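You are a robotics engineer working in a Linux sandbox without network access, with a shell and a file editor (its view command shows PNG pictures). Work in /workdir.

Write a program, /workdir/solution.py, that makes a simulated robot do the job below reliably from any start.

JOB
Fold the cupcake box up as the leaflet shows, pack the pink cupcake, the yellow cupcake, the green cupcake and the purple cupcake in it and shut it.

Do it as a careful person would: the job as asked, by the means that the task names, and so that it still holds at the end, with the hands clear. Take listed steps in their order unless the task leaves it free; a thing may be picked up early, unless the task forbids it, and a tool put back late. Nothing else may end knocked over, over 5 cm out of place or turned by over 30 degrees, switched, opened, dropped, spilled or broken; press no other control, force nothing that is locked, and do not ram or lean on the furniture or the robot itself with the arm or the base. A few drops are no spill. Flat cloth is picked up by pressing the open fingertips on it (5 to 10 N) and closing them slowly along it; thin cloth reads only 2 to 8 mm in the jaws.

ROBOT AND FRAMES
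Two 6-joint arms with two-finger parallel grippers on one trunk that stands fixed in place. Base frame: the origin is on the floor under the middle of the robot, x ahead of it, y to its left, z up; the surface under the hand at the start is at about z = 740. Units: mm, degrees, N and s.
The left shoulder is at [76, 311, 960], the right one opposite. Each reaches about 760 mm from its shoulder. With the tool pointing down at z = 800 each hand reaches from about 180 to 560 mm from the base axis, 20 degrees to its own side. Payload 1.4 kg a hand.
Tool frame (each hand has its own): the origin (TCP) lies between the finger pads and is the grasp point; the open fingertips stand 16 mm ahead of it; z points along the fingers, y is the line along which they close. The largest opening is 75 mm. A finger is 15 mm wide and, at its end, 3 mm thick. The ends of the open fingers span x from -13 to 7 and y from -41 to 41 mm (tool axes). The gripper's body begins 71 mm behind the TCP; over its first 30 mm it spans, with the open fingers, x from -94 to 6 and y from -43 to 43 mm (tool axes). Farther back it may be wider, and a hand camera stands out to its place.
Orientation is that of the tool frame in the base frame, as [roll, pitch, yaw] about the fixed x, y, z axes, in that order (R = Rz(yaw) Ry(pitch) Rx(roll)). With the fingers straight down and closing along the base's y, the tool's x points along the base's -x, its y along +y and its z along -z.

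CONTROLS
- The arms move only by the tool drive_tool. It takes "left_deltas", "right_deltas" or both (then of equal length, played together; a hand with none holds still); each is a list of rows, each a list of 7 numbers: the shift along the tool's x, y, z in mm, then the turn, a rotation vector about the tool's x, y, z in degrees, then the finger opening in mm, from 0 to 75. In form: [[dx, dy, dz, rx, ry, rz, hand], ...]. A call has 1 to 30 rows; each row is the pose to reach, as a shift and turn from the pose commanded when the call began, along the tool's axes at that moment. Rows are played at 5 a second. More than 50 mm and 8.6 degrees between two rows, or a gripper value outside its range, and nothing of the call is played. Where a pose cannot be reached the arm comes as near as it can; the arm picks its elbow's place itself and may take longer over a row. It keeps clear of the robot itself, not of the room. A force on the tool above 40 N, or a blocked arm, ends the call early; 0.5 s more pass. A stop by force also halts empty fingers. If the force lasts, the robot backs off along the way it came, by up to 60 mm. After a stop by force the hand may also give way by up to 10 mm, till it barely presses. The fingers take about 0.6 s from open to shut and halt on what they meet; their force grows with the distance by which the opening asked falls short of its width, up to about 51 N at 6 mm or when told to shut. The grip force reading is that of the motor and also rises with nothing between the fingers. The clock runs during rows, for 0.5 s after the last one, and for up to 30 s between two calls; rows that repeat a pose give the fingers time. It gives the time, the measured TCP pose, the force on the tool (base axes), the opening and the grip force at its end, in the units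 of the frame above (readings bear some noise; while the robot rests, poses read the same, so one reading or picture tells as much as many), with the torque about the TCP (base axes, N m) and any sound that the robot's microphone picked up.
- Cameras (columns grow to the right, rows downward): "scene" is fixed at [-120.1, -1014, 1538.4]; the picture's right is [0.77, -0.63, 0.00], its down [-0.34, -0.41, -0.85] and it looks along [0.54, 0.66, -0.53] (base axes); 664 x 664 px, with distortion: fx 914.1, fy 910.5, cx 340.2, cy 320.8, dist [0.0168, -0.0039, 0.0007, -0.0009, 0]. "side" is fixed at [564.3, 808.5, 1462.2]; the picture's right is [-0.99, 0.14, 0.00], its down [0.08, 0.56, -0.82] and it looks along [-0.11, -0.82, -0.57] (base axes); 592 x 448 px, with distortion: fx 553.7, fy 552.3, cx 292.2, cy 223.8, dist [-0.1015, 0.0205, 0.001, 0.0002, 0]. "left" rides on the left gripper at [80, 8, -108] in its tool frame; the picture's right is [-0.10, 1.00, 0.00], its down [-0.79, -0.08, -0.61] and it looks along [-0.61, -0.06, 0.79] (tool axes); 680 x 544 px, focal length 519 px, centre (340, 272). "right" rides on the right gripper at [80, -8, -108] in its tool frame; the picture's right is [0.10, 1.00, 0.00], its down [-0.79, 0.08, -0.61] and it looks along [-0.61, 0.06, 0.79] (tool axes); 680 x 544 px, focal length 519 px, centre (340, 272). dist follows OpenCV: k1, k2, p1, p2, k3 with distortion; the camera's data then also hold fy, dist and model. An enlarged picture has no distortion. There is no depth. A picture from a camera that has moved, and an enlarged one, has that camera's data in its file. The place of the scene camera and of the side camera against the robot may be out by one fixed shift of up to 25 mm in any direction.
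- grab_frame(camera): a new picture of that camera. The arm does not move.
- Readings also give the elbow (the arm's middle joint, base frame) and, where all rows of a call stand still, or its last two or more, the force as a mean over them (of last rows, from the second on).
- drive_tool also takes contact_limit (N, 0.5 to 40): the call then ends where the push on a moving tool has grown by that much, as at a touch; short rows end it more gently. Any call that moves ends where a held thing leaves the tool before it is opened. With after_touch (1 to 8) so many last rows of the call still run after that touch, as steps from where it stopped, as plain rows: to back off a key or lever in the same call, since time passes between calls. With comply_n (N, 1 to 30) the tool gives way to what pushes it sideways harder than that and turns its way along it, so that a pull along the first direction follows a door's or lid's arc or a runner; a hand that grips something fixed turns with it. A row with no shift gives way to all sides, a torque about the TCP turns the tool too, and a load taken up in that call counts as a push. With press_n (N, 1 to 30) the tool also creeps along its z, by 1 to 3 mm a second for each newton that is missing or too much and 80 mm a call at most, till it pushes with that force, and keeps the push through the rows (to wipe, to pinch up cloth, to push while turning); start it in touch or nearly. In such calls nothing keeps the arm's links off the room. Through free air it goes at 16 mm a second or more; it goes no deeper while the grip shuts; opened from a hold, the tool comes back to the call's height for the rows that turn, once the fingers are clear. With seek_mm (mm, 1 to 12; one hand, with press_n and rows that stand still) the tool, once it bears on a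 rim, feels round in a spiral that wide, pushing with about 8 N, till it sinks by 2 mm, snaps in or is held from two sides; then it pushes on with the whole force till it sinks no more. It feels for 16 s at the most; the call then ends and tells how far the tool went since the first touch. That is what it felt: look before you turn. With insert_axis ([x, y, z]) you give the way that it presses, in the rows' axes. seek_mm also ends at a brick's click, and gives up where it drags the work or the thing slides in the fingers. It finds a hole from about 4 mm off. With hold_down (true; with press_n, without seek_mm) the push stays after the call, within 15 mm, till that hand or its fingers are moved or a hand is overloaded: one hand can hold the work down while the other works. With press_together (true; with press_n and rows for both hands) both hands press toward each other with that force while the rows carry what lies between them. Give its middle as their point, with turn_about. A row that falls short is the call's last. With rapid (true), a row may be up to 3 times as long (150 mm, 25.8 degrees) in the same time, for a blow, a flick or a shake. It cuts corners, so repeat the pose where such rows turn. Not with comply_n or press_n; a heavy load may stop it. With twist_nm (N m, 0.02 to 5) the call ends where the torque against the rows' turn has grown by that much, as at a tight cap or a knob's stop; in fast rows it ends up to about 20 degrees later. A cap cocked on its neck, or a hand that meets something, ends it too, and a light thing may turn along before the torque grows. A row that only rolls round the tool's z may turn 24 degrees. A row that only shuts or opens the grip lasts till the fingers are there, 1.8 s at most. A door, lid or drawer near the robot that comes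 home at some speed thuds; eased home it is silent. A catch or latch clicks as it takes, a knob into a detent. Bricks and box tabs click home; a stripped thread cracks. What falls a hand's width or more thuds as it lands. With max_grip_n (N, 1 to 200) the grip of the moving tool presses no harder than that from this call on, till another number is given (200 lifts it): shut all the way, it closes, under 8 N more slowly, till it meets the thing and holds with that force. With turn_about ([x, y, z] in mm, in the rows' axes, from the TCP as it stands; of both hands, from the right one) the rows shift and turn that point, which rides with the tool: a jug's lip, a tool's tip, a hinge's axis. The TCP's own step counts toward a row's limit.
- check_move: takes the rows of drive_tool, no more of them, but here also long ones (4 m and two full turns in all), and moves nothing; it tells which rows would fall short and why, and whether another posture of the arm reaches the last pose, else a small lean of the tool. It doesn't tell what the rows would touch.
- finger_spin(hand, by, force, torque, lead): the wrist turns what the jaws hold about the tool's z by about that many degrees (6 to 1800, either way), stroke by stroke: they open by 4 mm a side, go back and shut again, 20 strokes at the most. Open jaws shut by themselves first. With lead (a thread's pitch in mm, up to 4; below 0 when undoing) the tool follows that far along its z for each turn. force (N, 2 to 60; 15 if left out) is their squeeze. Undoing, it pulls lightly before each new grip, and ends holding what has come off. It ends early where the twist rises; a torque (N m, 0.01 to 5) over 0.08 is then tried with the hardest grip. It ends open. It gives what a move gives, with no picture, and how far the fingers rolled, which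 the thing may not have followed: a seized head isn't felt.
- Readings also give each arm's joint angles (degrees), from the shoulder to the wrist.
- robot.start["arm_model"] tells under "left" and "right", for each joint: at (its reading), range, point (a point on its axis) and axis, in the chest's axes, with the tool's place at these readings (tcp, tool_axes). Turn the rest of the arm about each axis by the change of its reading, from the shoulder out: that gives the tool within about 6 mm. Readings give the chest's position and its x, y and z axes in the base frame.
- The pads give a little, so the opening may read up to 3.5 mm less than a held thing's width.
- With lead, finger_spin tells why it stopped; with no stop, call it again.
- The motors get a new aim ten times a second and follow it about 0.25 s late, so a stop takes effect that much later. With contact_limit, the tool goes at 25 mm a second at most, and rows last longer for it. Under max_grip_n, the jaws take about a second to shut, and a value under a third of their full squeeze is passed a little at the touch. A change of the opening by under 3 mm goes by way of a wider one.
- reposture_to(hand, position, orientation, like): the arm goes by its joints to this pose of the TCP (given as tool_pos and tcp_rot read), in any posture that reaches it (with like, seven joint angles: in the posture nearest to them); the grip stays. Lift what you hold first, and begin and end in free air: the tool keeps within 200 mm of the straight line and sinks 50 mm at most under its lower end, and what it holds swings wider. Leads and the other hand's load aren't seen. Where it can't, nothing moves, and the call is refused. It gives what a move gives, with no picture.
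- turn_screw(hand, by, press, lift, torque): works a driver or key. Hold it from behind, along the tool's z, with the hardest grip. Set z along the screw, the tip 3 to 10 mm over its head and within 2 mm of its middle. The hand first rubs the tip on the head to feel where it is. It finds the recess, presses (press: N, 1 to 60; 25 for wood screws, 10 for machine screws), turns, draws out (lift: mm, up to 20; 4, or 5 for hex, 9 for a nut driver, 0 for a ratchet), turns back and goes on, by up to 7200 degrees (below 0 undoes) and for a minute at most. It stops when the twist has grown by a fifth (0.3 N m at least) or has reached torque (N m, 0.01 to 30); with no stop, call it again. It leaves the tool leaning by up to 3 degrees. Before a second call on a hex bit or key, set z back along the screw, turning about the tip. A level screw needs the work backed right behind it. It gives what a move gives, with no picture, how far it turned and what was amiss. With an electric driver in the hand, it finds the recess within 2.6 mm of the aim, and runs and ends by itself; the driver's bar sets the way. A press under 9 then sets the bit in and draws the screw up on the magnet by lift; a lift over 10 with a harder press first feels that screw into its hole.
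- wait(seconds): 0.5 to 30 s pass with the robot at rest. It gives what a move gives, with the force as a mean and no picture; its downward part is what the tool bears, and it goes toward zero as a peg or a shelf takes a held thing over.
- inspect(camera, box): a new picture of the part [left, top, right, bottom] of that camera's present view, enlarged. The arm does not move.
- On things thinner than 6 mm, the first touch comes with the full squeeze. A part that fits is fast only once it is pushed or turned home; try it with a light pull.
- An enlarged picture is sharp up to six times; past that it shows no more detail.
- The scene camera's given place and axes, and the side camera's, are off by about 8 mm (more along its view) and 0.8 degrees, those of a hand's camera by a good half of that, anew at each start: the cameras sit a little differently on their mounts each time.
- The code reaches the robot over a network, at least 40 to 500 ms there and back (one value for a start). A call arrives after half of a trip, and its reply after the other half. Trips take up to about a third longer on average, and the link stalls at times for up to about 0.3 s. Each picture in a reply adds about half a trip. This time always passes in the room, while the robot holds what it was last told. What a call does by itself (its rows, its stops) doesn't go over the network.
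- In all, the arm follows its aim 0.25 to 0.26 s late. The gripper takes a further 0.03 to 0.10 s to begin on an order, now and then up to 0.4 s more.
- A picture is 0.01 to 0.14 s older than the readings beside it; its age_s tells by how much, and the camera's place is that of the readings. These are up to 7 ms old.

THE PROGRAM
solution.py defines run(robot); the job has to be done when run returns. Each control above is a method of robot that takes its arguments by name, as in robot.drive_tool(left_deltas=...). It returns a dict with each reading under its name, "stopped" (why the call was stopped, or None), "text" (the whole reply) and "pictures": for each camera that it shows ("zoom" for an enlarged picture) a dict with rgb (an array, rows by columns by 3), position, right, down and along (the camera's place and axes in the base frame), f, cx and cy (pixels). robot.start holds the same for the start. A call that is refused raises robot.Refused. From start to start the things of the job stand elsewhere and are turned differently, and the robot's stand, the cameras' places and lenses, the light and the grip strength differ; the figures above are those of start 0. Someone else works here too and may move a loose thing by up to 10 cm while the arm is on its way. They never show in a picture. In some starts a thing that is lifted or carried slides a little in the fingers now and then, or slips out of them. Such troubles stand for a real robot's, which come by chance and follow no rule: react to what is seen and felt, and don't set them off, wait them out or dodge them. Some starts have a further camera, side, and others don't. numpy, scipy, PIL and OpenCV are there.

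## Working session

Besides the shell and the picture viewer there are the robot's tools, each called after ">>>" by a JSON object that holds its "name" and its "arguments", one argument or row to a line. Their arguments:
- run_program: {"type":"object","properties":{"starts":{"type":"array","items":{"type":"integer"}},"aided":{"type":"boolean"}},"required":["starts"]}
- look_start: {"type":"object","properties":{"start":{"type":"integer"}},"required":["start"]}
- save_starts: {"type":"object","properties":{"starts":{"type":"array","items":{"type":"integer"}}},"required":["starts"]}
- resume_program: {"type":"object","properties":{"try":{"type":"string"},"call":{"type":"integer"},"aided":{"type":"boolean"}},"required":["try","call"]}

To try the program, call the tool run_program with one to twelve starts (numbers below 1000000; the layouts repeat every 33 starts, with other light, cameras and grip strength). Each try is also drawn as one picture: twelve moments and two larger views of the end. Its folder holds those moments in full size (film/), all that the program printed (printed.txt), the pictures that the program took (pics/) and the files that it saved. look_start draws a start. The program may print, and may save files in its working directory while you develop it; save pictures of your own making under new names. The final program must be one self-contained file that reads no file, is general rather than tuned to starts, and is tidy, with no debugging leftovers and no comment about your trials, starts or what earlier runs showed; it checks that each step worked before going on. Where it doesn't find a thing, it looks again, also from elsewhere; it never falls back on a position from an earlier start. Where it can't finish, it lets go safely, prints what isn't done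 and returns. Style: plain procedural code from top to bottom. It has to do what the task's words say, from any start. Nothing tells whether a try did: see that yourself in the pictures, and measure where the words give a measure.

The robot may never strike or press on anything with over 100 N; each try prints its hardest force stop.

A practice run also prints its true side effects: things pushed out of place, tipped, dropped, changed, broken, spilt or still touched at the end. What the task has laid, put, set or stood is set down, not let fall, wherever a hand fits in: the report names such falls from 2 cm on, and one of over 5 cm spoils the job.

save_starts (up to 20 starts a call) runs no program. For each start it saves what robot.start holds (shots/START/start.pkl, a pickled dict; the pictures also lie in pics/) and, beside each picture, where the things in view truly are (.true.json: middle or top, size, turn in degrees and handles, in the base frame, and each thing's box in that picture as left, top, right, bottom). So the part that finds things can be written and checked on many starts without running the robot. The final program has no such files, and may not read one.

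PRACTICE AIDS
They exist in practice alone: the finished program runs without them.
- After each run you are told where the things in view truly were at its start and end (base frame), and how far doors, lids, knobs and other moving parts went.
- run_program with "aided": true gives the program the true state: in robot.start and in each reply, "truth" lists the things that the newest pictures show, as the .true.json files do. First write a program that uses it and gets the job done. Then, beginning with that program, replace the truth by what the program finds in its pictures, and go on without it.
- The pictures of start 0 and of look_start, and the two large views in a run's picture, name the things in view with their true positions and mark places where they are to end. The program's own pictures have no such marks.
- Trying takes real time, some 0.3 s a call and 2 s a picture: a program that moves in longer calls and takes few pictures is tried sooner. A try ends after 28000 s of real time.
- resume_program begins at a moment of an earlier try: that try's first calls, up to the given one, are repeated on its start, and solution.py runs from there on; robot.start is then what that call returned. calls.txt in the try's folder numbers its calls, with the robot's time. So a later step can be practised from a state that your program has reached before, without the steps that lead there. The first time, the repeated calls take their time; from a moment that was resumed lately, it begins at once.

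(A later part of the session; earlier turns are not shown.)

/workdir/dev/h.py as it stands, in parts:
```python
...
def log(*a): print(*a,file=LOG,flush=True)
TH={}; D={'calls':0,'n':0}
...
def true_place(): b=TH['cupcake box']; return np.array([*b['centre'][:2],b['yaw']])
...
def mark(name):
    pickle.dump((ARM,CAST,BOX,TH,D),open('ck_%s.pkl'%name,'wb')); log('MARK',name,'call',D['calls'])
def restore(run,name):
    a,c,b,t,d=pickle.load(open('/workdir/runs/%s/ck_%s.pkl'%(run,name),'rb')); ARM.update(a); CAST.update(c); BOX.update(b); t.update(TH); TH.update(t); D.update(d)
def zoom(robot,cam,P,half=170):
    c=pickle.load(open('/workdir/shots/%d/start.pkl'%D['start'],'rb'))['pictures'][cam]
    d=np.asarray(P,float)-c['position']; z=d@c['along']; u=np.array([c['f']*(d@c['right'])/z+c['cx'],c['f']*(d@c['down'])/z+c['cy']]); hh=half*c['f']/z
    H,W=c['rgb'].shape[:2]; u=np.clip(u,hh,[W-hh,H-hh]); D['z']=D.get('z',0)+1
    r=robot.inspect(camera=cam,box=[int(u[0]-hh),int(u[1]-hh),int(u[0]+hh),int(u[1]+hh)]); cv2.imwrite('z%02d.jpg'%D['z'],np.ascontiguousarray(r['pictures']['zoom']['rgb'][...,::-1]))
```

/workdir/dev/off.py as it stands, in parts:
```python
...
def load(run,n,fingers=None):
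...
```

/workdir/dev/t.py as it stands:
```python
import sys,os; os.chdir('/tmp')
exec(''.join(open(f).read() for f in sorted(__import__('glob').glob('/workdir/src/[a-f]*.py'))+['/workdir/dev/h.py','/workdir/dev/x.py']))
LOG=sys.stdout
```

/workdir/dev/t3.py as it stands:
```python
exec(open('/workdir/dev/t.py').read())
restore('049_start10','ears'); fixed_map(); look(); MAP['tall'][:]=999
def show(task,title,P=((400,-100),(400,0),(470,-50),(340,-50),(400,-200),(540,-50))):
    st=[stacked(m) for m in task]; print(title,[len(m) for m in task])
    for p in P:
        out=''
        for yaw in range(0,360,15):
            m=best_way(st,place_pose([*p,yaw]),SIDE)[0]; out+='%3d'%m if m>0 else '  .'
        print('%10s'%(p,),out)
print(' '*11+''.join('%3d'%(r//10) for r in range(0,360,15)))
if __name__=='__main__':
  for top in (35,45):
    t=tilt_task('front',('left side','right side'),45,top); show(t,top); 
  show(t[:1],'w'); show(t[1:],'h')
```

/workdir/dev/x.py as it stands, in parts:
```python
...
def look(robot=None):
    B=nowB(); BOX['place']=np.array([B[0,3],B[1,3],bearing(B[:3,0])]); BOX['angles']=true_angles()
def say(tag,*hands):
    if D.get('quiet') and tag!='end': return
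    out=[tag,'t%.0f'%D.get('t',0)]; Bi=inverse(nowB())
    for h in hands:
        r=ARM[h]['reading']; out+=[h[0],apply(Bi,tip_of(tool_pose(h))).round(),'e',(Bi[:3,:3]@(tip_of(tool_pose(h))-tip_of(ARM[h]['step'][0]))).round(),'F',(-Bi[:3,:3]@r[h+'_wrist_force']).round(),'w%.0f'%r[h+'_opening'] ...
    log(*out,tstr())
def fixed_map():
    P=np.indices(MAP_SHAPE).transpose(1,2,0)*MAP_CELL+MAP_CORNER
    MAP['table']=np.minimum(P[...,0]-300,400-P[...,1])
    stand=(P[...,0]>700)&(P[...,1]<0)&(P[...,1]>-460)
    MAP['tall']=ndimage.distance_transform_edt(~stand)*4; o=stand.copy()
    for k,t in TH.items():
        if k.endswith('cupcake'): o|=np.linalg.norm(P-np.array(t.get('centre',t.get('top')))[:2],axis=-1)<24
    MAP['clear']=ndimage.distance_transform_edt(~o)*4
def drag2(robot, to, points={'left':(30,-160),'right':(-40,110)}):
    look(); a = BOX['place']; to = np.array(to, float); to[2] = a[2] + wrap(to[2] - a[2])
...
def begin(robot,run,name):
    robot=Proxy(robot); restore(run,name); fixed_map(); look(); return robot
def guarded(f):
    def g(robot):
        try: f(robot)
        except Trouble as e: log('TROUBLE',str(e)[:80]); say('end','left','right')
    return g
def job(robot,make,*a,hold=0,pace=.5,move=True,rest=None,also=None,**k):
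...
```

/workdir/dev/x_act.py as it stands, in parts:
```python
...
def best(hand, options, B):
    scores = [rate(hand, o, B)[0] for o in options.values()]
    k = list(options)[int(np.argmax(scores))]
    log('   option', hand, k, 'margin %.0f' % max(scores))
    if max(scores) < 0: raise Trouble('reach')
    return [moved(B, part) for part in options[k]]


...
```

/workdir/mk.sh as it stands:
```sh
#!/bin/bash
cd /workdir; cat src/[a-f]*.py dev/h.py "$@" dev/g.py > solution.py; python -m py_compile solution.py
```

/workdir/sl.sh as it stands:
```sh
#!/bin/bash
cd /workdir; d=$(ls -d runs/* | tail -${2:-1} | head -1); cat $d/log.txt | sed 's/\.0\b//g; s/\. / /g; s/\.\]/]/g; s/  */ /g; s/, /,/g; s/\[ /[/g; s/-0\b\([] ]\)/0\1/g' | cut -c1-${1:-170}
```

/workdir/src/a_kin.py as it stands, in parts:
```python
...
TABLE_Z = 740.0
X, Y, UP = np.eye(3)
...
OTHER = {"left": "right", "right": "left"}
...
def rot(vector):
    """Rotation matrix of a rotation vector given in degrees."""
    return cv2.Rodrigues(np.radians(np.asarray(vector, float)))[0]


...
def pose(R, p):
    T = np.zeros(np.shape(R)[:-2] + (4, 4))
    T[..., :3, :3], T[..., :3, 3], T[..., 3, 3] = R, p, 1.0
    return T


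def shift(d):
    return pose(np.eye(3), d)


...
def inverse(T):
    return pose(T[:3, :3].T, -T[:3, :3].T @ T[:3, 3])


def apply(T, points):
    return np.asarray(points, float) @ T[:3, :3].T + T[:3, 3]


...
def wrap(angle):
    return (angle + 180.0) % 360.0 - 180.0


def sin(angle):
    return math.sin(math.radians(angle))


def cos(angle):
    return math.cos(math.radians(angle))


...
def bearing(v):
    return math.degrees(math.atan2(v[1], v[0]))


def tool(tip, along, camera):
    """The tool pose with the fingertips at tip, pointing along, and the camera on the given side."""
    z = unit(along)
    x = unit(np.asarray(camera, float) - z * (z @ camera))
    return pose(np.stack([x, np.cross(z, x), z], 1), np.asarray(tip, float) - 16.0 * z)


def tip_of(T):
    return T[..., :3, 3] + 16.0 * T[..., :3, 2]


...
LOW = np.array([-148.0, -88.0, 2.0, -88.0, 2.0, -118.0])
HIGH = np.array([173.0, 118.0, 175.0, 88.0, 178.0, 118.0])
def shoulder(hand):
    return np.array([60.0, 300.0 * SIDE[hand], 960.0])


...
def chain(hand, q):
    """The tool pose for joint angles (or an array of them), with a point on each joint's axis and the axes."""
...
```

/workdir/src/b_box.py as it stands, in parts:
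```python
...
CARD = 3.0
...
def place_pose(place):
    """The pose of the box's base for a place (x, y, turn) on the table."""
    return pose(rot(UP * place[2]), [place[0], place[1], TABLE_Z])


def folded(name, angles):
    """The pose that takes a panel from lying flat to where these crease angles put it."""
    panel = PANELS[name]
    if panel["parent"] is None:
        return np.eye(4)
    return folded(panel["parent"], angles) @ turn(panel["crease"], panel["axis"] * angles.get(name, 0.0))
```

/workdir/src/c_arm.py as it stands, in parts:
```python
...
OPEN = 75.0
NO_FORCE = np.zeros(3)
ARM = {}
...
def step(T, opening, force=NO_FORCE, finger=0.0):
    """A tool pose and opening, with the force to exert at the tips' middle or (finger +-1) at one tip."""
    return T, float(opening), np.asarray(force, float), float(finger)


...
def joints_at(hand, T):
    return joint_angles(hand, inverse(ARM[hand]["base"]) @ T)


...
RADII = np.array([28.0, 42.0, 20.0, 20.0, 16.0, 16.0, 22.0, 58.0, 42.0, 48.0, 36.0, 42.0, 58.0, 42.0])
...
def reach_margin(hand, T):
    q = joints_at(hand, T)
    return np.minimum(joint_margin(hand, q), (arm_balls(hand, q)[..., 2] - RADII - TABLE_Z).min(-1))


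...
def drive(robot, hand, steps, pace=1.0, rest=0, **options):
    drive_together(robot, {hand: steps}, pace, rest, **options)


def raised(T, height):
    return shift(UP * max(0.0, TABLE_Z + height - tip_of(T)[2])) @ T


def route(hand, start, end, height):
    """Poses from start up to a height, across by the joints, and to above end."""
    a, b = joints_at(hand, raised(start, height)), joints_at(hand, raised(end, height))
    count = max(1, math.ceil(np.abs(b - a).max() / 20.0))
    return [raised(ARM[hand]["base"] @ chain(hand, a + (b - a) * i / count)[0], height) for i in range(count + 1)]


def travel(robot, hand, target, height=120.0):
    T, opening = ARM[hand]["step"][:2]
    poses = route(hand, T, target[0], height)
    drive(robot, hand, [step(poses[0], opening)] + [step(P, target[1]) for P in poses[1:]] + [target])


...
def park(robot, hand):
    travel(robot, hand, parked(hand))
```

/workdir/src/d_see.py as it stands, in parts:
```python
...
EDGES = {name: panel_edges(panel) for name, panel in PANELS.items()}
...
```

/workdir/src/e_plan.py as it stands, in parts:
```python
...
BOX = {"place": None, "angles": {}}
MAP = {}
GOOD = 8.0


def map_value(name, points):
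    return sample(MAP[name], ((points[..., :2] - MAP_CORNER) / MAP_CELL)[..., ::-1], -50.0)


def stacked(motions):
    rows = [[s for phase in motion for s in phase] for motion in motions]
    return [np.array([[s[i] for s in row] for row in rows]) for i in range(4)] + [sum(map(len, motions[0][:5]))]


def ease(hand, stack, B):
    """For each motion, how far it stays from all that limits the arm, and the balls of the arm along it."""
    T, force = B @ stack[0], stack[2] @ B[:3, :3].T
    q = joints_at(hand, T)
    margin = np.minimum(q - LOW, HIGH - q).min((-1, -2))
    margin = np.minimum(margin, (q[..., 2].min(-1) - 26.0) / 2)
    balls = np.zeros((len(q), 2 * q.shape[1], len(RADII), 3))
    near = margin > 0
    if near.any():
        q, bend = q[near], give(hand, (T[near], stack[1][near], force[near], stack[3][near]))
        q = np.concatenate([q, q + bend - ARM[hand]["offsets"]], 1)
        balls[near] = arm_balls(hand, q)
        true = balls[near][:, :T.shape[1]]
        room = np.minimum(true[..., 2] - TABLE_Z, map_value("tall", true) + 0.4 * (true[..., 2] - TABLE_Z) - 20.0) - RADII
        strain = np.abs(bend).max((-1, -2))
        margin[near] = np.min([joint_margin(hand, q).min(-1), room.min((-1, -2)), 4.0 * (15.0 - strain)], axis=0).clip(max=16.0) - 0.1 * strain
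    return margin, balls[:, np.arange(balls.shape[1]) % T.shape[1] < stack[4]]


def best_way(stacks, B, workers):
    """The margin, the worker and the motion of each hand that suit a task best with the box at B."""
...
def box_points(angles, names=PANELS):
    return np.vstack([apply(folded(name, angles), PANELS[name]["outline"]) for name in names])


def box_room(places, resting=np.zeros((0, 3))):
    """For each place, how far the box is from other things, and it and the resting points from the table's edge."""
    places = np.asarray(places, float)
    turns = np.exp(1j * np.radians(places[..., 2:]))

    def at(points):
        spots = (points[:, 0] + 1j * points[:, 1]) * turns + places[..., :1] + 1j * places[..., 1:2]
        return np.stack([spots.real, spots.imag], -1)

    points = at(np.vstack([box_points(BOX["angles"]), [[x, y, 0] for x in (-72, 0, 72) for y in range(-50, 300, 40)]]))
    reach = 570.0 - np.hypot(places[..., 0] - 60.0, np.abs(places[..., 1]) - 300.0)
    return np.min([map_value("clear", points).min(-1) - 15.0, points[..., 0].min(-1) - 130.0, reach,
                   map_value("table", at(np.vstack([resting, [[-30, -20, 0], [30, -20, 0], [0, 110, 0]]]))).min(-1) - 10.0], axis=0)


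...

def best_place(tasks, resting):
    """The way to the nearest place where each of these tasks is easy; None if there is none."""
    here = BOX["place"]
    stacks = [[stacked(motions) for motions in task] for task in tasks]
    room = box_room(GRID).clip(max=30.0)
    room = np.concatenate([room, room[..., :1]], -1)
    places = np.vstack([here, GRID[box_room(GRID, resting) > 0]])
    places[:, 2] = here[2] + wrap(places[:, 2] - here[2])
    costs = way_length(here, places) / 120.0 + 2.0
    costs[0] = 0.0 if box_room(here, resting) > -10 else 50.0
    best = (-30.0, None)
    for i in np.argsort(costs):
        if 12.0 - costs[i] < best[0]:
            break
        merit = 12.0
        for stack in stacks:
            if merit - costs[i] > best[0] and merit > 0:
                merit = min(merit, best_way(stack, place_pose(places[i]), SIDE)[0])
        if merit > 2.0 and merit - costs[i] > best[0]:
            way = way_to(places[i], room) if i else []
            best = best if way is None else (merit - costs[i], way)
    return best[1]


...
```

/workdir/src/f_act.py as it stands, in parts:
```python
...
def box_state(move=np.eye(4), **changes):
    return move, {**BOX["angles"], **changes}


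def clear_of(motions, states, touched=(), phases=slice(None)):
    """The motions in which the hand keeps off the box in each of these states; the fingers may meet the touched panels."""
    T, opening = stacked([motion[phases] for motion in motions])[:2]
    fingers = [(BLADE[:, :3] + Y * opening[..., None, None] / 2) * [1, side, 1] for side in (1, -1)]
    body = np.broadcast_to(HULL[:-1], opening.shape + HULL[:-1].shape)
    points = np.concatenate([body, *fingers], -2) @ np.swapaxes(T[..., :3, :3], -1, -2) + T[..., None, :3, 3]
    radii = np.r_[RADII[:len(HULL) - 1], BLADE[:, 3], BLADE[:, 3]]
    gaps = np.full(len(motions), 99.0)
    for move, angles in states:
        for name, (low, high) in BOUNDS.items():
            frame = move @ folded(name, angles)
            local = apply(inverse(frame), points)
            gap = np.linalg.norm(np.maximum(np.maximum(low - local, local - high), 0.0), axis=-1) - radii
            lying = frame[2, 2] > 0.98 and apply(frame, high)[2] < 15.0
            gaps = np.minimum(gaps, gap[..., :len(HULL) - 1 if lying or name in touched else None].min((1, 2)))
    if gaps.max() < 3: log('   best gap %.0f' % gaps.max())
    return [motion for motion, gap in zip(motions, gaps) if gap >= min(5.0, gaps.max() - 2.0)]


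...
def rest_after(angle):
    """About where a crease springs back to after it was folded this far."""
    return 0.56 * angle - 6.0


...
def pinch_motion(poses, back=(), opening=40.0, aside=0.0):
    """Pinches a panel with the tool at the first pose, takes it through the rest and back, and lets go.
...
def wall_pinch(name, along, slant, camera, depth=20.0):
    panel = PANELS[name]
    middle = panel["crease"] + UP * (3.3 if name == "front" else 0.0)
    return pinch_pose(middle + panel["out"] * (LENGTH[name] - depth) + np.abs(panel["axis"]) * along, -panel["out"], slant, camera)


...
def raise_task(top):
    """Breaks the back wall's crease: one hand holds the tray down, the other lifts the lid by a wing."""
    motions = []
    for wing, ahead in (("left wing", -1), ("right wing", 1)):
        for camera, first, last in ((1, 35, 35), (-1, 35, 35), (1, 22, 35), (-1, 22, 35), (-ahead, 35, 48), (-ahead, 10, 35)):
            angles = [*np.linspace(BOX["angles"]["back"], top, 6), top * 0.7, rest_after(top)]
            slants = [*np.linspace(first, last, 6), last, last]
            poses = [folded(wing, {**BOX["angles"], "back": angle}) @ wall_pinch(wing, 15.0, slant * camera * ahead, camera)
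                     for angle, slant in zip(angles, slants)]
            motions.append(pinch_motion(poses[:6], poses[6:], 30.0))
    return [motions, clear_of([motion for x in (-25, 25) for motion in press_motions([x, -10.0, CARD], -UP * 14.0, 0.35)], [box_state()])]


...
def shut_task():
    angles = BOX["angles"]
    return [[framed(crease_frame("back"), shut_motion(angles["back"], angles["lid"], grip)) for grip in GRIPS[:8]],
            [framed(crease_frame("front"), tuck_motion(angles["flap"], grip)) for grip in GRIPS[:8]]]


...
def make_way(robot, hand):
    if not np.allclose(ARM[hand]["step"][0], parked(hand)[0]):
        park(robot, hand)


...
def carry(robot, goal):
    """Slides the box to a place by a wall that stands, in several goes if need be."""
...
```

```bash
cd /workdir
python - <<'EOF'
import json,glob,numpy as np
for s in range(20):
    T={}
    for f in glob.glob(f'shots/{s}/pics/*.true.json'):
        d=json.load(open(f)); d=d if isinstance(d,list) else d.get('things',d)
        for t in d: T[t['name']]=t
    out=[]
    for n,t in sorted(T.items()):
        if n.endswith('cupcake'):
            c=t['centre']; out.append('%s(%d,%d)r%d'%(n[:2],c[0],c[1],np.hypot(c[0]-60,abs(c[1])-300)))
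    print(s,len(glob.glob(f'shots/{s}/pics/*.true.json')),*out,[ (n,t.get('centre')) for n,t in T.items() if 'cupcake' not in n])
print([t for n,t in T.items() if n.endswith('cupcake')][0])
EOF
python - <<'EOF'
import cv2,json,glob,numpy as np
tiles=[]
for s in range(20):
    for f in sorted(glob.glob(f'/workdir/shots/{s}/pics/*left*.true.json')):
        im=cv2.imread(f.replace('.true.json','.png')); d=json.load(open(f)); d=d if isinstance(d,list) else d.get('things',d)
        for t in d:
            if t['name'].endswith('cupcake'):
                b=[v for k,v in t.items() if 'box' in k or 'pix' in k][0]; 
                if b[2]-b[0]>55 and b[0]>5 and b[1]>5 and b[2]<675: tiles.append(cv2.resize(im[max(0,int(b[1])-8):int(b[3])+8,max(0,int(b[0])-8):int(b[2])+8],(160,160)))
print(len(tiles)); tiles=(tiles*16)[:16]
cv2.imwrite('/workdir/pics/cup.png',np.vstack([np.hstack(tiles[:8]),np.hstack(tiles[8:])]))
EOF
```

```text
0 4 gr(591,31)r595 pi(511,173)r468 pu(621,151)r580 ye(498,83)r488 []
1 4 gr(622,226)r566 pi(457,-34)r477 pu(637,50)r628 ye(528,-52)r529 []
2 4 gr(492,58)r495 pi(380,91)r382 pu(455,141)r425 ye(308,167)r281 []
3 4 gr(550,-39)r555 pi(472,23)r496 pu(374,137)r353 ye(594,226)r539 []
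4 4 gr(624,85)r603 pi(487,117)r464 pu(463,33)r483 ye(640,244)r582 []
5 4 gr(521,47)r525 pi(360,31)r402 pu(704,-49)r691 ye(566,182)r519 []
6 4 gr(442,246)r385 pi(592,140)r555 pu(644,220)r589 ye(487,340)r428 []
7 4 gr(424,92)r419 pi(341,163)r312 pu(460,274)r400 ye(513,73)r506 []
8 4 gr(618,295)r558 pi(421,324)r361 pu(464,68)r465 ye(562,154)r522 []
9 4 gr(349,94)r354 pi(456,33)r477 pu(472,194)r425 ye(350,187)r311 []
10 4 gr(640,235)r583 pi(633,80)r613 pu(444,352)r387 ye(400,282)r340 []
11 4 gr(460,240)r404 pi(566,160)r525 pu(745,196)r692 ye(456,47)r469 []
12 4 gr(346,222)r296 pi(489,248)r432 pu(311,138)r298 ye(649,124)r614 []
13 4 gr(290,171)r263 pi(248,98)r275 pu(385,315)r325 ye(375,232)r322 []
14 4 gr(453,82)r449 pi(539,68)r532 pu(594,205)r542 ye(625,101)r599 []
15 4 gr(577,-22)r587 pi(546,260)r487 pu(585,97)r562 ye(504,112)r482 []
16 4 gr(558,85)r542 pi(680,144)r639 pu(708,2)r713 ye(366,39)r402 []
17 4 gr(556,54)r553 pi(394,130)r374 pu(664,95)r637 ye(497,181)r452 []
18 4 gr(387,30)r424 pi(501,172)r459 pu(680,39)r672 ye(528,71)r521 []
19 4 gr(505,77)r497 pi(401,106)r392 pu(370,189)r329 ye(296,183)r263 []
{'name': 'pink cupcake', 'centre': [401.0, 106.0, 761.0], 'size': [43.0, 43.0, 43.0], 'yaw': -45.0, 'tilt': 0, 'foot_top_z': [740.0, 783.0], 'box': [238, 167, 295, 226]}Traceback (most recent call last):
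  File "<stdin>", line 8, in <module>
IndexError: list index out of range
```

View /workdir/pics/cup.png

```text
The path /workdir/pics/cup.png does not exist. Please provide a valid path.
```

```bash
cd /workdir; python - <<'EOF'
import cv2,json,glob,numpy as np
tiles=[]
for s in range(20):
    for f in sorted(glob.glob(f'/workdir/shots/{s}/pics/*.true.json')):
        im=cv2.imread(f.replace('.true.json','.png')); d=json.load(open(f)); d=d if isinstance(d,list) else d.get('things',d)
        for t in d:
            if t['name'].endswith('cupcake') and 'box' in t:
                b=t['box']
                if b[0]>9 and b[1]>9 and b[2]<675 and b[3]<300: tiles.append((b[2]-b[0],f,cv2.resize(im[int(b[1])-8:int(b[3])+8,int(b[0])-8:int(b[2])+8],(160,160),interpolation=cv2.INTER_CUBIC)))
tiles.sort(key=lambda t:-t[0]); a=[t[2] for t in tiles[:8]]; b=[t[2] for t in tiles if 'scene' in t[1]][:4]+[t[2] for t in tiles if 'side' in t[1]][:4]
cv2.imwrite('/workdir/pics/cup.png',np.vstack([np.hstack(a),np.hstack((b*8)[:8])]))
EOF
```

```text
(no output)
```

View /workdir/pics/cup.png

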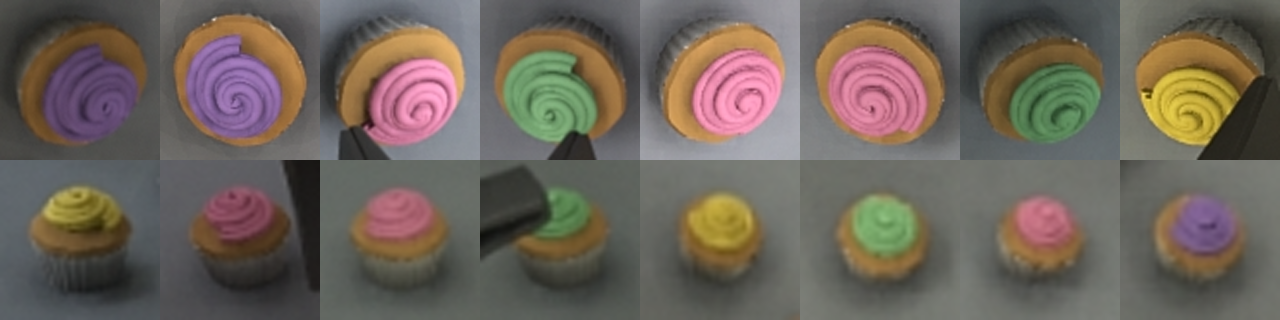

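```bash
cd /workdir; python - <<'EOF'
s=open('src/f_act.py').read()
s=s.replace('''def clear_of(motions, states, touched=(), phases=slice(None)):
    """The motions in which the hand keeps off the box in each of these states; the fingers may meet the touched panels."""
''','''def clearance(motions, states, touched=(), phases=slice(None), cakes=()):
    """How far the hand keeps off the cakes and off the box in each of its states; the fingers may meet the touched panels."""
''')
s=s.replace('''    gaps = np.full(len(motions), 99.0)
''','''    gaps = np.full(len(motions), 99.0)
    for cake in cakes:
        gaps = np.minimum(gaps, (np.linalg.norm(points - cake - UP * CAKE, axis=-1) - radii - CAKE).min((1, 2)))
''')
s=s.replace('''    if gaps.max() < 3: log(''','''    return gaps


def clear_of(motions, *states_and_limits):
    """The motions that keep off the box, or else those that come nearest to it."""
    gaps = clearance(motions, *states_and_limits)
    if gaps.max() < 3: log(''')
open('src/f_act.py','w').write(s)
s=open('src/e_plan.py').read()
s=s.replace('''MAP = {}
GOOD = 8.0
''','''MAP = {}
CAKES = {}  # where each cupcake that is not yet packed or in the hand stands
CAKE = 22.0  # a cupcake is about a ball of this radius
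''')
s=s.replace('''        strain = np.abs(bend)''','''        for cake in CAKES.values():
            room = np.minimum(room, np.linalg.norm(true - cake - UP * CAKE, axis=-1) - RADII - CAKE)
        strain = np.abs(bend)''')
s=s.replace('''    return np.min([map_value("clear", points).min(-1) - 15.0,''','''    clear = map_value("tall", points)
    for cake in CAKES.values():
        clear = np.minimum(clear, np.hypot(points[..., 0] - cake[0], points[..., 1] - cake[1]) - CAKE)
    return np.min([clear.min(-1) - 15.0,''')
s=s.replace("def best_place(tasks, resting):","def best_place(tasks, resting, first_workers=SIDE):").replace('''        for stack in stacks:
            if merit - costs[i] > best[0] and merit > 0:
                merit = min(merit, best_way(stack, place_pose(places[i]), SIDE)[0])''','''        for stack in stacks:
            if merit - costs[i] > best[0] and merit > 0:
                merit = min(merit, best_way(stack, place_pose(places[i]), first_workers if stack is stacks[0] else SIDE)[0])''')
open('src/e_plan.py','w').write(s)
s=open('src/c_arm.py').read()
s=s.replace('''def travel(robot, hand, target, height=120.0):
    T, opening = ARM[hand]["step"][:2]
    poses = route(hand, T, target[0], height)''','''def travel(robot, hand, target):
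    T, opening = ARM[hand]["step"][:2]
    poses = route(hand, T, target[0], max(120.0, box_points(BOX["angles"])[:, 2].max() + 45.0))''')
open('src/c_arm.py','w').write(s)
EOF
cat > src/f_cake.py <<'EOF'


# ---------------------------------------------------------------- the cupcakes

SLOTS = [np.array([x, y, CARD]) for y in (39.0, -25.0) for x in (-32.0, 32.0)]
SLANTS = (0, -12, 15, -24, 28, -35, 39)
RELEASE = 54.0


def cake_motions(point, slant, opening):
    """Ways down to a cupcake that stands at the point, with the jaws level round its widest part."""
    motions = []
    for camera in map(heading, range(0, 360, 15)):
        T = tool(NO_FORCE, camera * sin(slant) - UP * cos(slant), camera)
        T = shift(point + UP * 20.0 - apply(T, [-3.0, 0.0, 6.0])) @ T
        motions.append([[step(shift(UP * height) @ T, opening) for height in (70.0, 30.0, 0.0)]])
    return motions


def best_grasp(hand, point, slant, opening, others):
    """The margin and the tool pose that suit a cupcake at the point best, between the box and the others."""
    B = place_pose(BOX["place"])
    motions = cake_motions(apply(inverse(B), point), slant, opening)
    gaps = clearance(motions, [box_state()], cakes=[apply(inverse(B), other) for other in others])
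    margins = np.minimum(ease(hand, stacked(motions), B)[0], 3.0 * gaps + 3.0)
    return margins.max(), B @ motions[margins.argmax()][0][-1][0]


def best_transfer(start, goal, others):
    """The margin, the hand and the slant for taking a cupcake from start to goal."""
    ways = [(min(best_grasp(hand, start, slant, OPEN, others)[0], best_grasp(hand, goal, slant, RELEASE, others)[0], 12.0), hand, slant)
            for hand in SIDE for slant in SLANTS]
    return max(ways, key=lambda way: way[0] - 0.05 * abs(way[2]))


def cake_route(hand, start, end, others):
    """Tool poses that carry a cupcake low over the table, rising only to pass the box and the other cupcakes."""
    a, b = joints_at(hand, start), joints_at(hand, end)
    turns = -SIDE[hand] * (b[0] - a[0]) + wrap(bearing(end[:3, 1]) - bearing(start[:3, 1]) + SIDE[hand] * (b[0] - a[0]))
    turns += 360.0 * round((SIDE[hand] * (b[5] - a[5] - b[0] + a[0]) - turns) / 360.0)
    edges = np.vstack([apply(place_pose(BOX["place"]) @ folded(name, BOX["angles"]), points) for name, (points, _) in EDGES.items()]
                      + [other + UP * 2.0 * CAKE for other in others])
    poses = []
    for share in np.linspace(0.0, 1.0, 2 + int(np.linalg.norm(end[:3, 3] - start[:3, 3]) / 15.0)):
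        T = pose(rot(UP * turns * share) @ start[:3, :3], start[:3, 3] * (1.0 - share) + end[:3, 3] * share)
        near = np.linalg.norm(edges[:, :2] - T[:2, 3], axis=1) < 80.0
        poses.append(shift(UP * (edges[near, 2].max(initial=TABLE_Z) - TABLE_Z + 16.0)) @ T)
    return poses


def transfer(robot, colour, goal, packed=()):
    """Picks a cupcake up and sets it down at the goal."""
    start = CAKES.pop(colour)
    others = [*CAKES.values(), *packed]
    margin, hand, slant = best_transfer(start, goal, others)
    log("   transfer", colour, start, goal, hand, slant, "margin %.0f" % margin)
    pick, put = best_grasp(hand, start, slant, OPEN, others)[1], best_grasp(hand, goal, slant, RELEASE, others)[1]
    make_way(robot, OTHER[hand])
    travel(robot, hand, step(shift(UP * 70.0) @ pick, OPEN))
    drive(robot, hand, [step(pick, OPEN)], 0.3, rest=1); say("at", hand)
    drive(robot, hand, [step(pick, 0.0)], rest=8, max_grip_n=8); say("grip", hand)
    poses = cake_route(hand, pick, put, others)
    drive(robot, hand, [step(poses[0], 0.0)], 0.3); say("up", hand); log(robot.wait(seconds=1)[hand+"_wrist_force"])
    drive(robot, hand, [step(T, 0.0) for T in poses], 0.6, rest=2); say("over", hand)
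    drive(robot, hand, [step(shift(UP * 15.0) @ put, 0.0)], 0.3)
    drive(robot, hand, [step(put, 0.0, -UP * 2.0)], 0.12, rest=2); say("down", hand)
    drive(robot, hand, [step(put, 0.0), step(put, RELEASE)], rest=3); say("open", hand)
    drive(robot, hand, [step(shift(UP * 70.0) @ put, RELEASE)], 0.3, max_grip_n=200)


def pack_task():
    """Ways into the tray over its front wall, for choosing where the box is to stand."""
    return [[[sum((motions[i][0] for motions in each), [])] for i in range(0, 24, 2)]
            for each in [[cake_motions(point, -24, RELEASE) for point in (SLOTS[0], SLOTS[1], np.array([0.0, -150.0, 20.0]))]]]
EOF
python - <<'EOF'
s=open('/workdir/dev/x.py').read()
s=s.replace("""    for k,t in TH.items():
        if k.endswith('cupcake'): o|=np.linalg.norm(P-np.array(t.get('centre',t.get('top')))[:2],axis=-1)<24
    MAP['clear']=ndimage.distance_transform_edt(~o)*4
""","""    for k,t in TH.items():
        if k.endswith('cupcake'): CAKES[k.split()[0]]=apply(BOX['W'],[*t['centre'][:2],740])*[1,1,0]+UP*TABLE_Z
""")
open('/workdir/dev/x.py','w').write(s)
EOF
cat > dev/t6.py <<'EOF'
__name__='x'; exec(open('/workdir/dev/t3.py').read())
TH.clear(); restore('067_start10','bent'); look(); fixed_map(); print(BOX['place'],CAKES)
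t0=_time.time(); p=best_place([pack_task(),shut_task()],np.array([[-60,0,0],[60,0,0]]),['left']); print(p,_time.time()-t0)
BOX['place']=p[-1]; packed=[]
for c,slot in zip(list(CAKES),SLOTS):
    t0=_time.time(); st=CAKES.pop(c); g=apply(place_pose(BOX['place']),slot); o=[*CAKES.values(),*packed]; m,h,sl=best_transfer(st,g,o); packed.append(g)
    a,b=best_grasp(h,st,sl,75,o),best_grasp(h,g,sl,RELEASE,o); R=np.array(cake_route(h,a[1],b[1],o))
    print(c,m,h,sl,a[0],b[0],joints_at(h,a[1]),joints_at(h,b[1]),_time.time()-t0); print(joints_at(h,R)[:,5].round(), (tip_of(R)[:,2]-740).round(), reach_margin(h,R).min())
EOF
python dev/t6.py
```

```text
             0  1  3  4  6  7  9 10 12 13 15 16 18 19 21 22 24 25 27 28 30 31 33 34
[ 479.  -154.6   15. ] {'pink': array([623.9,  93.8, 740. ]), 'yellow': array([385.5, 293.9, 740. ]), 'green': array([626.3, 249.9, 740. ]), 'purple': array([428.4, 363.6, 740. ])}
[array([ 479. , -154.6,   15. ]), array([440.,   0., -15.])] 1.0832560062408447
pink 1.0823013059392395 left -35 1.0823013059392395 2.4111179570384564 [ 22.8  65.3  58.2  24.1 102.6  19.1] [ 41.4  36.2 113.    3.4 111.9  36. ] 0.26970839500427246
[19. 20. 21. 21. 22. 23. 24. 25. 26. 28. 29. 30. 31. 33. 34. 36.] [180. 190. 191. 191. 191. 191. 191. 190. 181. 169. 151. 112.  83.  84.  84.  84.] -6.125
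yellow 9.725820312257717 left -12 16.0 9.725820312257717 [  2.2  28.3 121.8  26.8  78.4 -72.5] [ 33.7  62.   58.1  56.3  78.3 -71. ] 0.2752382755279541
[-73. -72. -71. -70. -70. -69. -69. -69. -69. -68. -68. -68. -68. -69. -69. -69. -70. -70. -71. -71.] [ 70. 219. 226. 226. 226. 226. 227. 227. 227. 227. 227. 227. 191. 191. 172. 141. 138. 139. 123.  84.] 5.89131083193999
green 12.0 left -35 16.0 16.0 [  0.7  61.3  65.3  27.2  66.2 -38.6] [ 47.5  39.2 107.7   2.7 107.6  27.7] 0.27646851539611816
[-39. -36. -34. -31. -28. -26. -23. -21. -18. -15. -13. -10.  -7.  -5.  -2.   1.   4.   7.  10.  13.  15.  18.  21.  25.  28.] [ 26. 218. 226. 226. 227. 227. 227. 227. 227. 227. 227. 227. 192. 192. 192. 172. 151.  83.  83.  83.  84.  84.  84.  84.  84.] 0.8451570805234283
purple 12.0 left -24 16.0 16.0 [-14.6  36.7 107.8  35.8  66.  -89.7] [39.5 53.9 76.  26.4 87.4 -4.9] 0.2778623104095459
[-90. -86. -82. -78. -75. -71. -67. -64. -60. -56. -53. -49. -46. -43. -39. -36. -33. -30. -27. -25. -22. -19. -17. -14. -12. -10.  -7.  -5.] [ 26.  26.  26.  26.  26. 226. 226. 226. 227. 227. 227. 227. 227. 227. 227. 227. 191. 191. 181. 157. 129.  83.  83.  83.  83.  83.  84.  84.] 16.29558221674003
```

```bash
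cd /workdir; python - <<'EOF'
s=open('src/e_plan.py').read()
s=s.replace("def best_place(tasks, resting, first_workers=SIDE):","def best_place(tasks, resting, suits=None):").replace("first_workers if stack is stacks[0] else SIDE","SIDE")
s=s.replace("""    best = (-30.0, None)
    for i in np.argsort(costs):""","""    if suits is not None:
        costs += 50.0 * ~suits(places)
    best = (-30.0, None)
    for i in np.argsort(costs):""")
open('src/e_plan.py','w').write(s)
s=open('src/f_cake.py').read()
i=s.index("def pack_task")
s=s[:i]+'''def suits_packing(places):
    """Whether, at each place, the tray is near the cupcakes' arm and the lid on the far side from them."""
    middle = np.mean(list(CAKES.values()), axis=0)
    hand = "left" if middle[1] > 0 else "right"
    towards = np.degrees(np.arctan2(middle[1] - places[:, 1], middle[0] - places[:, 0]))
    return (np.abs(wrap(towards - places[:, 2] + 90.0)) < 80.0) & (np.linalg.norm(places[:, :2] - shoulder(hand)[:2], axis=1) < 530.0)
'''
open('src/f_cake.py','w').write(s)
EOF
sed -i "s/p=best_place(\[pack_task(),shut_task()\],np.array(\[\[-60,0,0\],\[60,0,0\]\]),\['left'\])/p=best_place([shut_task()],np.array([[-60,0,0],[60,0,0]]),suits_packing)/" dev/t6.py; python dev/t6.py
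cat > dev/e17.py <<'EOF'
def run(robot):
    robot=begin(robot,'066_start10','up'); D['start']=10; D['every']=12
    for w in ('right wing','left wing'): job(robot,squeeze_task,w,172,hold=12,pace=.3)
    D['every']=2
    job(robot,raise_task,50,hold=2); park(robot,'left'); park(robot,'right')
    job(robot,bend_task,hold=3,pace=.3); park(robot,'left'); park(robot,'right'); look(); say('end')
    p=best_place([shut_task()],np.array([[-60,0,0],[60,0,0]]),suits_packing); log(p)
    for g in p: carry(robot,g)
    park(robot,'left'); park(robot,'right'); look(); mark('bent'); D['quiet']=False; packed=[]
    for slot in SLOTS:
        look(); g=apply(place_pose(BOX['place']),slot); c=min(CAKES,key=lambda c:np.linalg.norm(CAKES[c]-g))
        transfer(robot,c,g,packed); packed.append(g); t=TH[c+' cupcake']; log(c,apply(inverse(place_pose(true_place())),t['centre']),t['tilt'])
    park(robot,'left'); look(); mark('packed')
    D['every']=1
    job(robot,shut_task,pace=.2); park(robot,'left'); park(robot,'right'); say('end'); robot.wait(seconds=30); robot.grab_frame(camera='scene'); say('end'); mark('shut')
    zoom(robot,'scene',[*true_place()[:2],790],150)
run=guarded(run)
EOF
./mk.sh dev/x.py dev/e17.py
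```

```text
             0  1  3  4  6  7  9 10 12 13 15 16 18 19 21 22 24 25 27 28 30 31 33 34
[ 479.  -154.6   15. ] {'pink': array([623.9,  93.8, 740. ]), 'yellow': array([385.5, 293.9, 740. ]), 'green': array([626.3, 249.9, 740. ]), 'purple': array([428.4, 363.6, 740. ])}
[array([ 479. , -154.6,   15. ]), array([440.,  80., 165.])] 1.0011894702911377
pink 6.5380338632499715 left -35 12.828700741993764 6.5380338632499715 [ 22.8  65.3  58.2  24.1 102.6  19.1] [ 26.4  52.8  79.3  40.4  55.5 -76.2] 0.3084588050842285
[ 19.  11.   3.  -5. -12. -21. -29. -38. -47. -56. -66. -76.] [26. 28. 82. 82. 82. 83. 83. 83. 83. 84. 84. 84.] 15.720998038678047
yellow 12.0 left 0 16.0 12.22013223213057 [  3.   36.  109.7  34.7  89.8 -12.1] [31.9 48.7 84.9 46.7 89.7 61.8] 0.32390284538269043
[-12.  -8.  -3.   2.   6.  11.  15.  19.  24.  28.  32.  37.  41.  45.  49.  54.  58.  62.] [26. 26. 26. 82. 82. 82. 82. 82. 83. 83. 83. 83. 83. 83. 84. 84. 84. 84.] 26.614631357118903
green 12.0 left -35 16.0 16.0 [ 4.1 56.2 76.7 13.  83.6 -9. ] [ 28.4  37.6 111.9  -3.4  97.3  11.1] 0.30593132972717285
[-9. -8. -7. -6. -5. -3. -2. -1.  1.  2.  3.  5.  6.  8.  9. 11.] [26. 26. 26. 27. 27. 82. 82. 83. 83. 83. 83. 83. 84. 84. 84. 84.] 25.09745402048656
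purple 12.0 left 0 16.0 16.0 [ -7.2  43.8  95.3  41.3  89.9 -22.3] [27.1 49.4 83.7 47.2 89.7 12. ] 0.3120408058166504
[-22. -20. -18. -16. -14. -12. -10.  -8.  -6.  -3.  -1.   1.   3.   5.   6.   8.  10.  12.] [26. 26. 26. 27. 27. 27. 27. 27. 83. 83. 83. 83. 83. 83. 84. 84. 84. 84.] 26.006334072304583
```

>>> {"name": "resume_program", "arguments": {
  "try": "066_start10",
  "call": 385,
  "aided": true
}}

```text
start 10: the program ran to its end; ended at 1256 s after 41 calls; force stops 0; side effects: none; picture: runs/068_start10/film.png
truly, at the start (base frame, mm): cupcake box middle [413.0, -6.0, 741.0], turned 173.0 degrees; pink cupcake middle [633.0, 80.0, 761.0], turned -125.0 degrees; cupcake box inside top [413.0, -8.0, 743.0], turned 173.0 degrees; yellow cupcake middle [400.0, 282.0, 761.0], turned 117.0 degrees; green cupcake middle [640.0, 235.0, 761.0], turned -166.0 degrees; purple cupcake middle [444.0, 352.0, 761.0], turned 5.0 degrees; cupcake box right back ear middle [297.0, -99.0, 741.0], turned to 0.0 degrees (shut 90.0, open 0.0); cupcake box right side middle [311.0, 7.0, 741.0], turned to -0.0 degrees (shut 90.0, open 0.0); cupcake box back wall middle [399.0, -113.0, 741.0], turned to -0.0 degrees (shut 90.0, open 0.0); cupcake box right lid wing middle [293.0, -207.0, 741.0], turned to 0.0 degrees (shut 90.0, open 0.0); cupcake box right front ear middle [325.0, 114.0, 741.0], turned to -0.0 degrees (shut 90.0, open 0.0); cupcake box lid middle [385.0, -215.0, 741.0], turned to -0.0 degrees (shut 90.0, open 0.0); cupcake box front wall middle [427.0, 101.0, 741.0], turned to -0.0 degrees (shut 90.0, open 0.0); cupcake box inner wall middle [435.0, 160.0, 741.0], turned to -0.0 degrees (shut 90.0, open 0.0); cupcake box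 wall top middle [431.0, 131.0, 741.0], turned to -0.0 degrees (shut 90.0, open 0.0); cupcake box left back ear middle [501.0, -126.0, 741.0], turned to 0.0 degrees (shut 90.0, open 0.0)
truly, at the end (base frame, mm): cupcake box middle [490.0, -55.0, 741.0], turned 178.0 degrees; pink cupcake middle [635.0, 79.0, 761.0], turned -126.0 degrees; cupcake box inside top [490.0, -56.0, 743.0], turned 178.0 degrees; yellow cupcake middle [400.0, 283.0, 761.0], turned 118.0 degrees; green cupcake middle [640.0, 235.0, 761.0], turned -166.0 degrees; purple cupcake middle [444.0, 352.0, 761.0], turned 5.0 degrees; cupcake box left back ear middle [534.0, -134.0, 767.0], turned to 91.7 degrees (shut 90.0, open 0.0); cupcake box left side middle [566.0, -57.0, 768.0], turned to 91.4 degrees (shut 90.0, open 0.0); cupcake box back wall middle [486.0, -162.0, 749.0], turned to 17.3 degrees (shut 90.0, open 0.0); cupcake box left lid wing middle [552.0, -262.0, 796.0], turned to 98.1 degrees (shut 90.0, open 0.0); cupcake box right back ear middle [441.0, -131.0, 767.0], turned to 90.0 degrees (shut 90.0, open 0.0); cupcake box wall top middle [493.0, 24.0, 795.0], turned to 87.8 degrees (shut 90.0, open 0.0); cupcake box left front ear middle [540.0, 22.0, 767.0], turned to 89.6 degrees (shut 90.0, open 0.0); cupcake box lid middle [482.0, -261.0, 776.0], turned to -3.2 degrees (shut 90.0, open 0.0); cupcake box inner wall middle [493.0, 20.0, 769.0], turned to 91.4 degrees (shut 90.0, open 0.0); cupcake box right side middle [415.0, -52.0, 768.0], turned to 91.1 degrees (shut 90.0, open 0.0)
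truly, parts that move: cupcake box right back ear turns from 90 (shut) to 0 (open) degrees: 0 at the start, 0 to 90.3 on the way, 90 at the end; cupcake box right side turns from 90 (shut) to 0 (open) degrees: -0 at the start, -0 to 91.3 on the way, 91.1 at the end; cupcake box back wall turns from 90 (shut) to 0 (open) degrees: -0 at the start, -0.5 to 17.3 on the way, 17.3 at the end; cupcake box right lid wing turns from 90 (shut) to 0 (open) degrees: 0 at the start, -0.1 to 166.2 on the way, 99.9 at the end; cupcake box right front ear turns from 90 (shut) to 0 (open) degrees: -0 at the start, -0 to -0 on the way, -0 at the end; cupcake box lid turns from 90 (shut) to 0 (open) degrees: -0 at the start, -9.5 to 2.9 on the way, -3.2 at the end; cupcake box front wall turns from 90 (shut) to 0 (open) degrees: -0 at the start, -0 to 89.6 on the way, 89.5 at the end; cupcake box inner wall turns from 90 (shut) to 0 (open) degrees: -0 at the start, -0 to 91.6 on the way, 91.4 at the end
```

```bash
cd /workdir; ./sl.sh 130 | grep -v '^free\| way\|^near\|^hold'
```

```text
== squeeze_task ('right wing',172) [4]
 place [363 -276 -151] -> [] 0.2s
work t1111 r [25 225 8] e [-2 -2 0] F [-4 0 -20] w35 rw=166 
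left t1128 r [61 226 75] e [-2 -1 -4] F [2 -1 1] w74 rw=100 
== squeeze_task ('left wing',172) [5]
 place [363 -276 -151] -> [[363,-276,-151],[360,-240,-150]] 0.2s
 carried 1 [361 -241 -150]
work t1154 r [-24 225 6] e [3 -2 -1] F [4 -1 -18] w35 lw=164 
left t1170 r [-63 225 73] e [-1 -1 -5] F [-1 0 0] w75 box(367,-252,742,-151 t0) lw=98 
== raise_task (50,) [12,78]
 place [361 -242 -150] -> [[361,-242,-150],[480,-40,-180]] 11.5s
 carried 1 [482 -43 180]
take t1220 r [68 243 29] e [-1 1 2] F [-1 -1 0] w2 box(492,-55,741,179 t0) 
work t1222 r [68 229 71] e [0 6 -9] F [0 0 3] w2 box(491,-55,741,179 t0) L=2 
work t1224 r [68 200 114] e [4 11 -10] F [-3 -1 5] w2 box(491,-55,742,178 t0) L=-6 
work t1225 r [69 181 132] e [5 13 -9] F [-3 -2 5] w2 box(490,-54,742,178 t0) L=-10 
left t1231 r [57 245 124] e [0 0 -6] F [2 0 1] w30 box(490,-54,741,178 t0) L=-3 
== bend_task () [8,14]
 place [481 -43 179] -> [[481,-43,179],[480,-160,15]] 10.7s
 ODD ['right hand out of reach,approached as far as the arm can: row 13 (row 13: joint 4 at its end (1 is at the shoulder); short 
TROUBLE an arm was held up: it fell short
end t1256 l [189 -468 269] e [0 0 0] F [0 0 0] w75 r [-65 60 137] e [0 0 0] F [0 -1 -1] w40 B=17 
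```

```bash
cd /workdir; python - <<'EOF'
s=open('src/c_arm.py').read()
i=s.index("def raised"); j=s.index("def travel")
s=s[:i]+'''def raised(hand, T, height):
    """The pose with its tips at least this high, turned as far as the joints' limits demand."""
    for _ in range(3):
        T = shift(UP * max(0.0, TABLE_Z + height - tip_of(T)[2])) @ T
        T = ARM[hand]["base"] @ chain(hand, np.clip(joints_at(hand, T), LOW + [6, 6, 26, 6, 6, 6], HIGH - 6.0))[0]
    return T


def route(hand, start, end, height):
    """Poses from start up to a height, across by the joints, and to above end."""
    a, b = (joints_at(hand, raised(hand, T, height)) for T in (start, end))
    count = max(1, math.ceil(np.abs(b - a).max() / 20.0))
    return [raised(hand, ARM[hand]["base"] @ chain(hand, a + (b - a) * i / count)[0], height) for i in range(count + 1)]


'''+s[j:]
open('src/c_arm.py','w').write(s)
s=open('src/f_act.py').read()
i=s.index("        for camera, first, last in"); j=s.index("            motions.append(pinch_motion(poses[:6]")
s=s[:i]+'''        for camera, slant in ((1, 35), (-1, 35), (1, 22), (-1, 22), (-ahead, 44)):
            poses = [folded(wing, {**BOX["angles"], "back": angle}) @ wall_pinch(wing, 15.0, slant * camera * ahead, camera)
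                     for angle in [*np.linspace(BOX["angles"]["back"], top, 6), top * 0.7, rest_after(top)]]
'''+s[j:]
open('src/f_act.py','w').write(s)
EOF
cat > dev/t6.py <<'EOF'
__name__='x'; exec(open('/workdir/dev/t3.py').read())
TH.clear(); restore('066_start10','up'); look(); fixed_map(); MAP['tall'][:]=999; CAKES.clear()
P=((400,-250),(400,-100),(400,0),(480,-200),(480,-100),(480,0))
show(raise_task(48),'raise',P)
EOF
python dev/t6.py;  ./mk.sh dev/x.py dev/e17.py
```

```text
             0  1  3  4  6  7  9 10 12 13 15 16 18 19 21 22 24 25 27 28 30 31 33 34
raise [10, 78]
(400, -250)   .  .  .  .  .  .  .  .  .  .  4  3  .  .  .  .  .  .  .  .  .  .  .  .
(400, -100)  11  8  7  .  .  .  .  .  .  .  7  7  8  7  .  .  .  .  .  .  .  .  9 10
  (400, 0)   9  9  9  .  .  .  .  .  .  .  9 10 10  8  .  .  .  .  .  .  .  .  . 10
(480, -200)   .  .  .  .  .  .  .  .  .  .  .  2  .  .  .  .  .  .  .  .  .  .  .  .
(480, -100)  11 10  1  0  .  .  .  .  .  2  3  7  1  .  .  .  .  .  .  .  .  .  .  9
  (480, 0)  10 11  8  1  .  .  .  .  .  2  6  9  8  4  .  .  .  .  .  .  .  .  .  9
```

>>> {"name": "resume_program", "arguments": {
  "try": "066_start10",
  "call": 385,
  "aided": true
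}}

```text
start 10: the program ran to its end; ended at 1575 s after 144 calls; force stops 0; side effects: none; picture: runs/069_start10/film.png
truly, at the start (base frame, mm): cupcake box middle [413.0, -6.0, 741.0], turned 173.0 degrees; pink cupcake middle [633.0, 80.0, 761.0], turned -125.0 degrees; cupcake box inside top [413.0, -8.0, 743.0], turned 173.0 degrees; yellow cupcake middle [400.0, 282.0, 761.0], turned 117.0 degrees; green cupcake middle [640.0, 235.0, 761.0], turned -166.0 degrees; purple cupcake middle [444.0, 352.0, 761.0], turned 5.0 degrees; cupcake box right back ear middle [297.0, -99.0, 741.0], turned to 0.0 degrees (shut 90.0, open 0.0); cupcake box right side middle [311.0, 7.0, 741.0], turned to -0.0 degrees (shut 90.0, open 0.0); cupcake box back wall middle [399.0, -113.0, 741.0], turned to -0.0 degrees (shut 90.0, open 0.0); cupcake box right lid wing middle [293.0, -207.0, 741.0], turned to 0.0 degrees (shut 90.0, open 0.0); cupcake box right front ear middle [325.0, 114.0, 741.0], turned to -0.0 degrees (shut 90.0, open 0.0); cupcake box lid middle [385.0, -215.0, 741.0], turned to -0.0 degrees (shut 90.0, open 0.0); cupcake box front wall middle [427.0, 101.0, 741.0], turned to -0.0 degrees (shut 90.0, open 0.0); cupcake box inner wall middle [435.0, 160.0, 741.0], turned to -0.0 degrees (shut 90.0, open 0.0); cupcake box wall top middle [431.0, 131.0, 741.0], turned to -0.0 degrees (shut 90.0, open 0.0); cupcake box left back ear middle [501.0, -126.0, 741.0], turned to 0.0 degrees (shut 90.0, open 0.0)
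truly, at the end (base frame, mm): cupcake box middle [453.0, 61.0, 741.0], turned 166.0 degrees; pink cupcake middle [473.0, 17.0, 764.0], turned 145.0 degrees; cupcake box inside top [453.0, 59.0, 743.0], turned 166.0 degrees; yellow cupcake middle [411.0, 26.0, 764.0], turned -151.0 degrees; green cupcake middle [490.0, 78.0, 764.0], turned -166.0 degrees; purple cupcake middle [426.0, 96.0, 764.0], turned 4.0 degrees; cupcake box wall top middle [472.0, 137.0, 795.0], turned to 87.6 degrees (shut 90.0, open 0.0); cupcake box front wall middle [473.0, 140.0, 768.0], turned to 89.5 degrees (shut 90.0, open 0.0); cupcake box right side middle [379.0, 79.0, 768.0], turned to 90.6 degrees (shut 90.0, open 0.0); cupcake box lid middle [428.0, -38.0, 857.0], turned to 51.5 degrees (shut 90.0, open 0.0); cupcake box lid flap middle [436.0, -7.0, 946.0], turned to 39.4 degrees (shut 90.0, open 0.0)
truly, parts that move: cupcake box right back ear turns from 90 (shut) to 0 (open) degrees: 0 at the start, 0 to 90.1 on the way, 89.9 at the end; cupcake box right side turns from 90 (shut) to 0 (open) degrees: -0 at the start, -0 to 91.1 on the way, 90.6 at the end; cupcake box back wall turns from 90 (shut) to 0 (open) degrees: -0 at the start, -0.1 to 90.5 on the way, 84.3 at the end; cupcake box right lid wing turns from 90 (shut) to 0 (open) degrees: 0 at the start, 0 to 165.5 on the way, 99.1 at the end; cupcake box right front ear turns from 90 (shut) to 0 (open) degrees: -0 at the start, -0 to -0 on the way, -0 at the end; cupcake box lid turns from 90 (shut) to 0 (open) degrees: -0 at the start, -1.1 to 87.3 on the way, 51.5 at the end; cupcake box front wall turns from 90 (shut) to 0 (open) degrees: -0 at the start, -0 to 89.5 on the way, 89.5 at the end; cupcake box inner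 wall turns from 90 (shut) to 0 (open) degrees: -0 at the start, -0 to 91.6 on the way, 91.6 at the end
```

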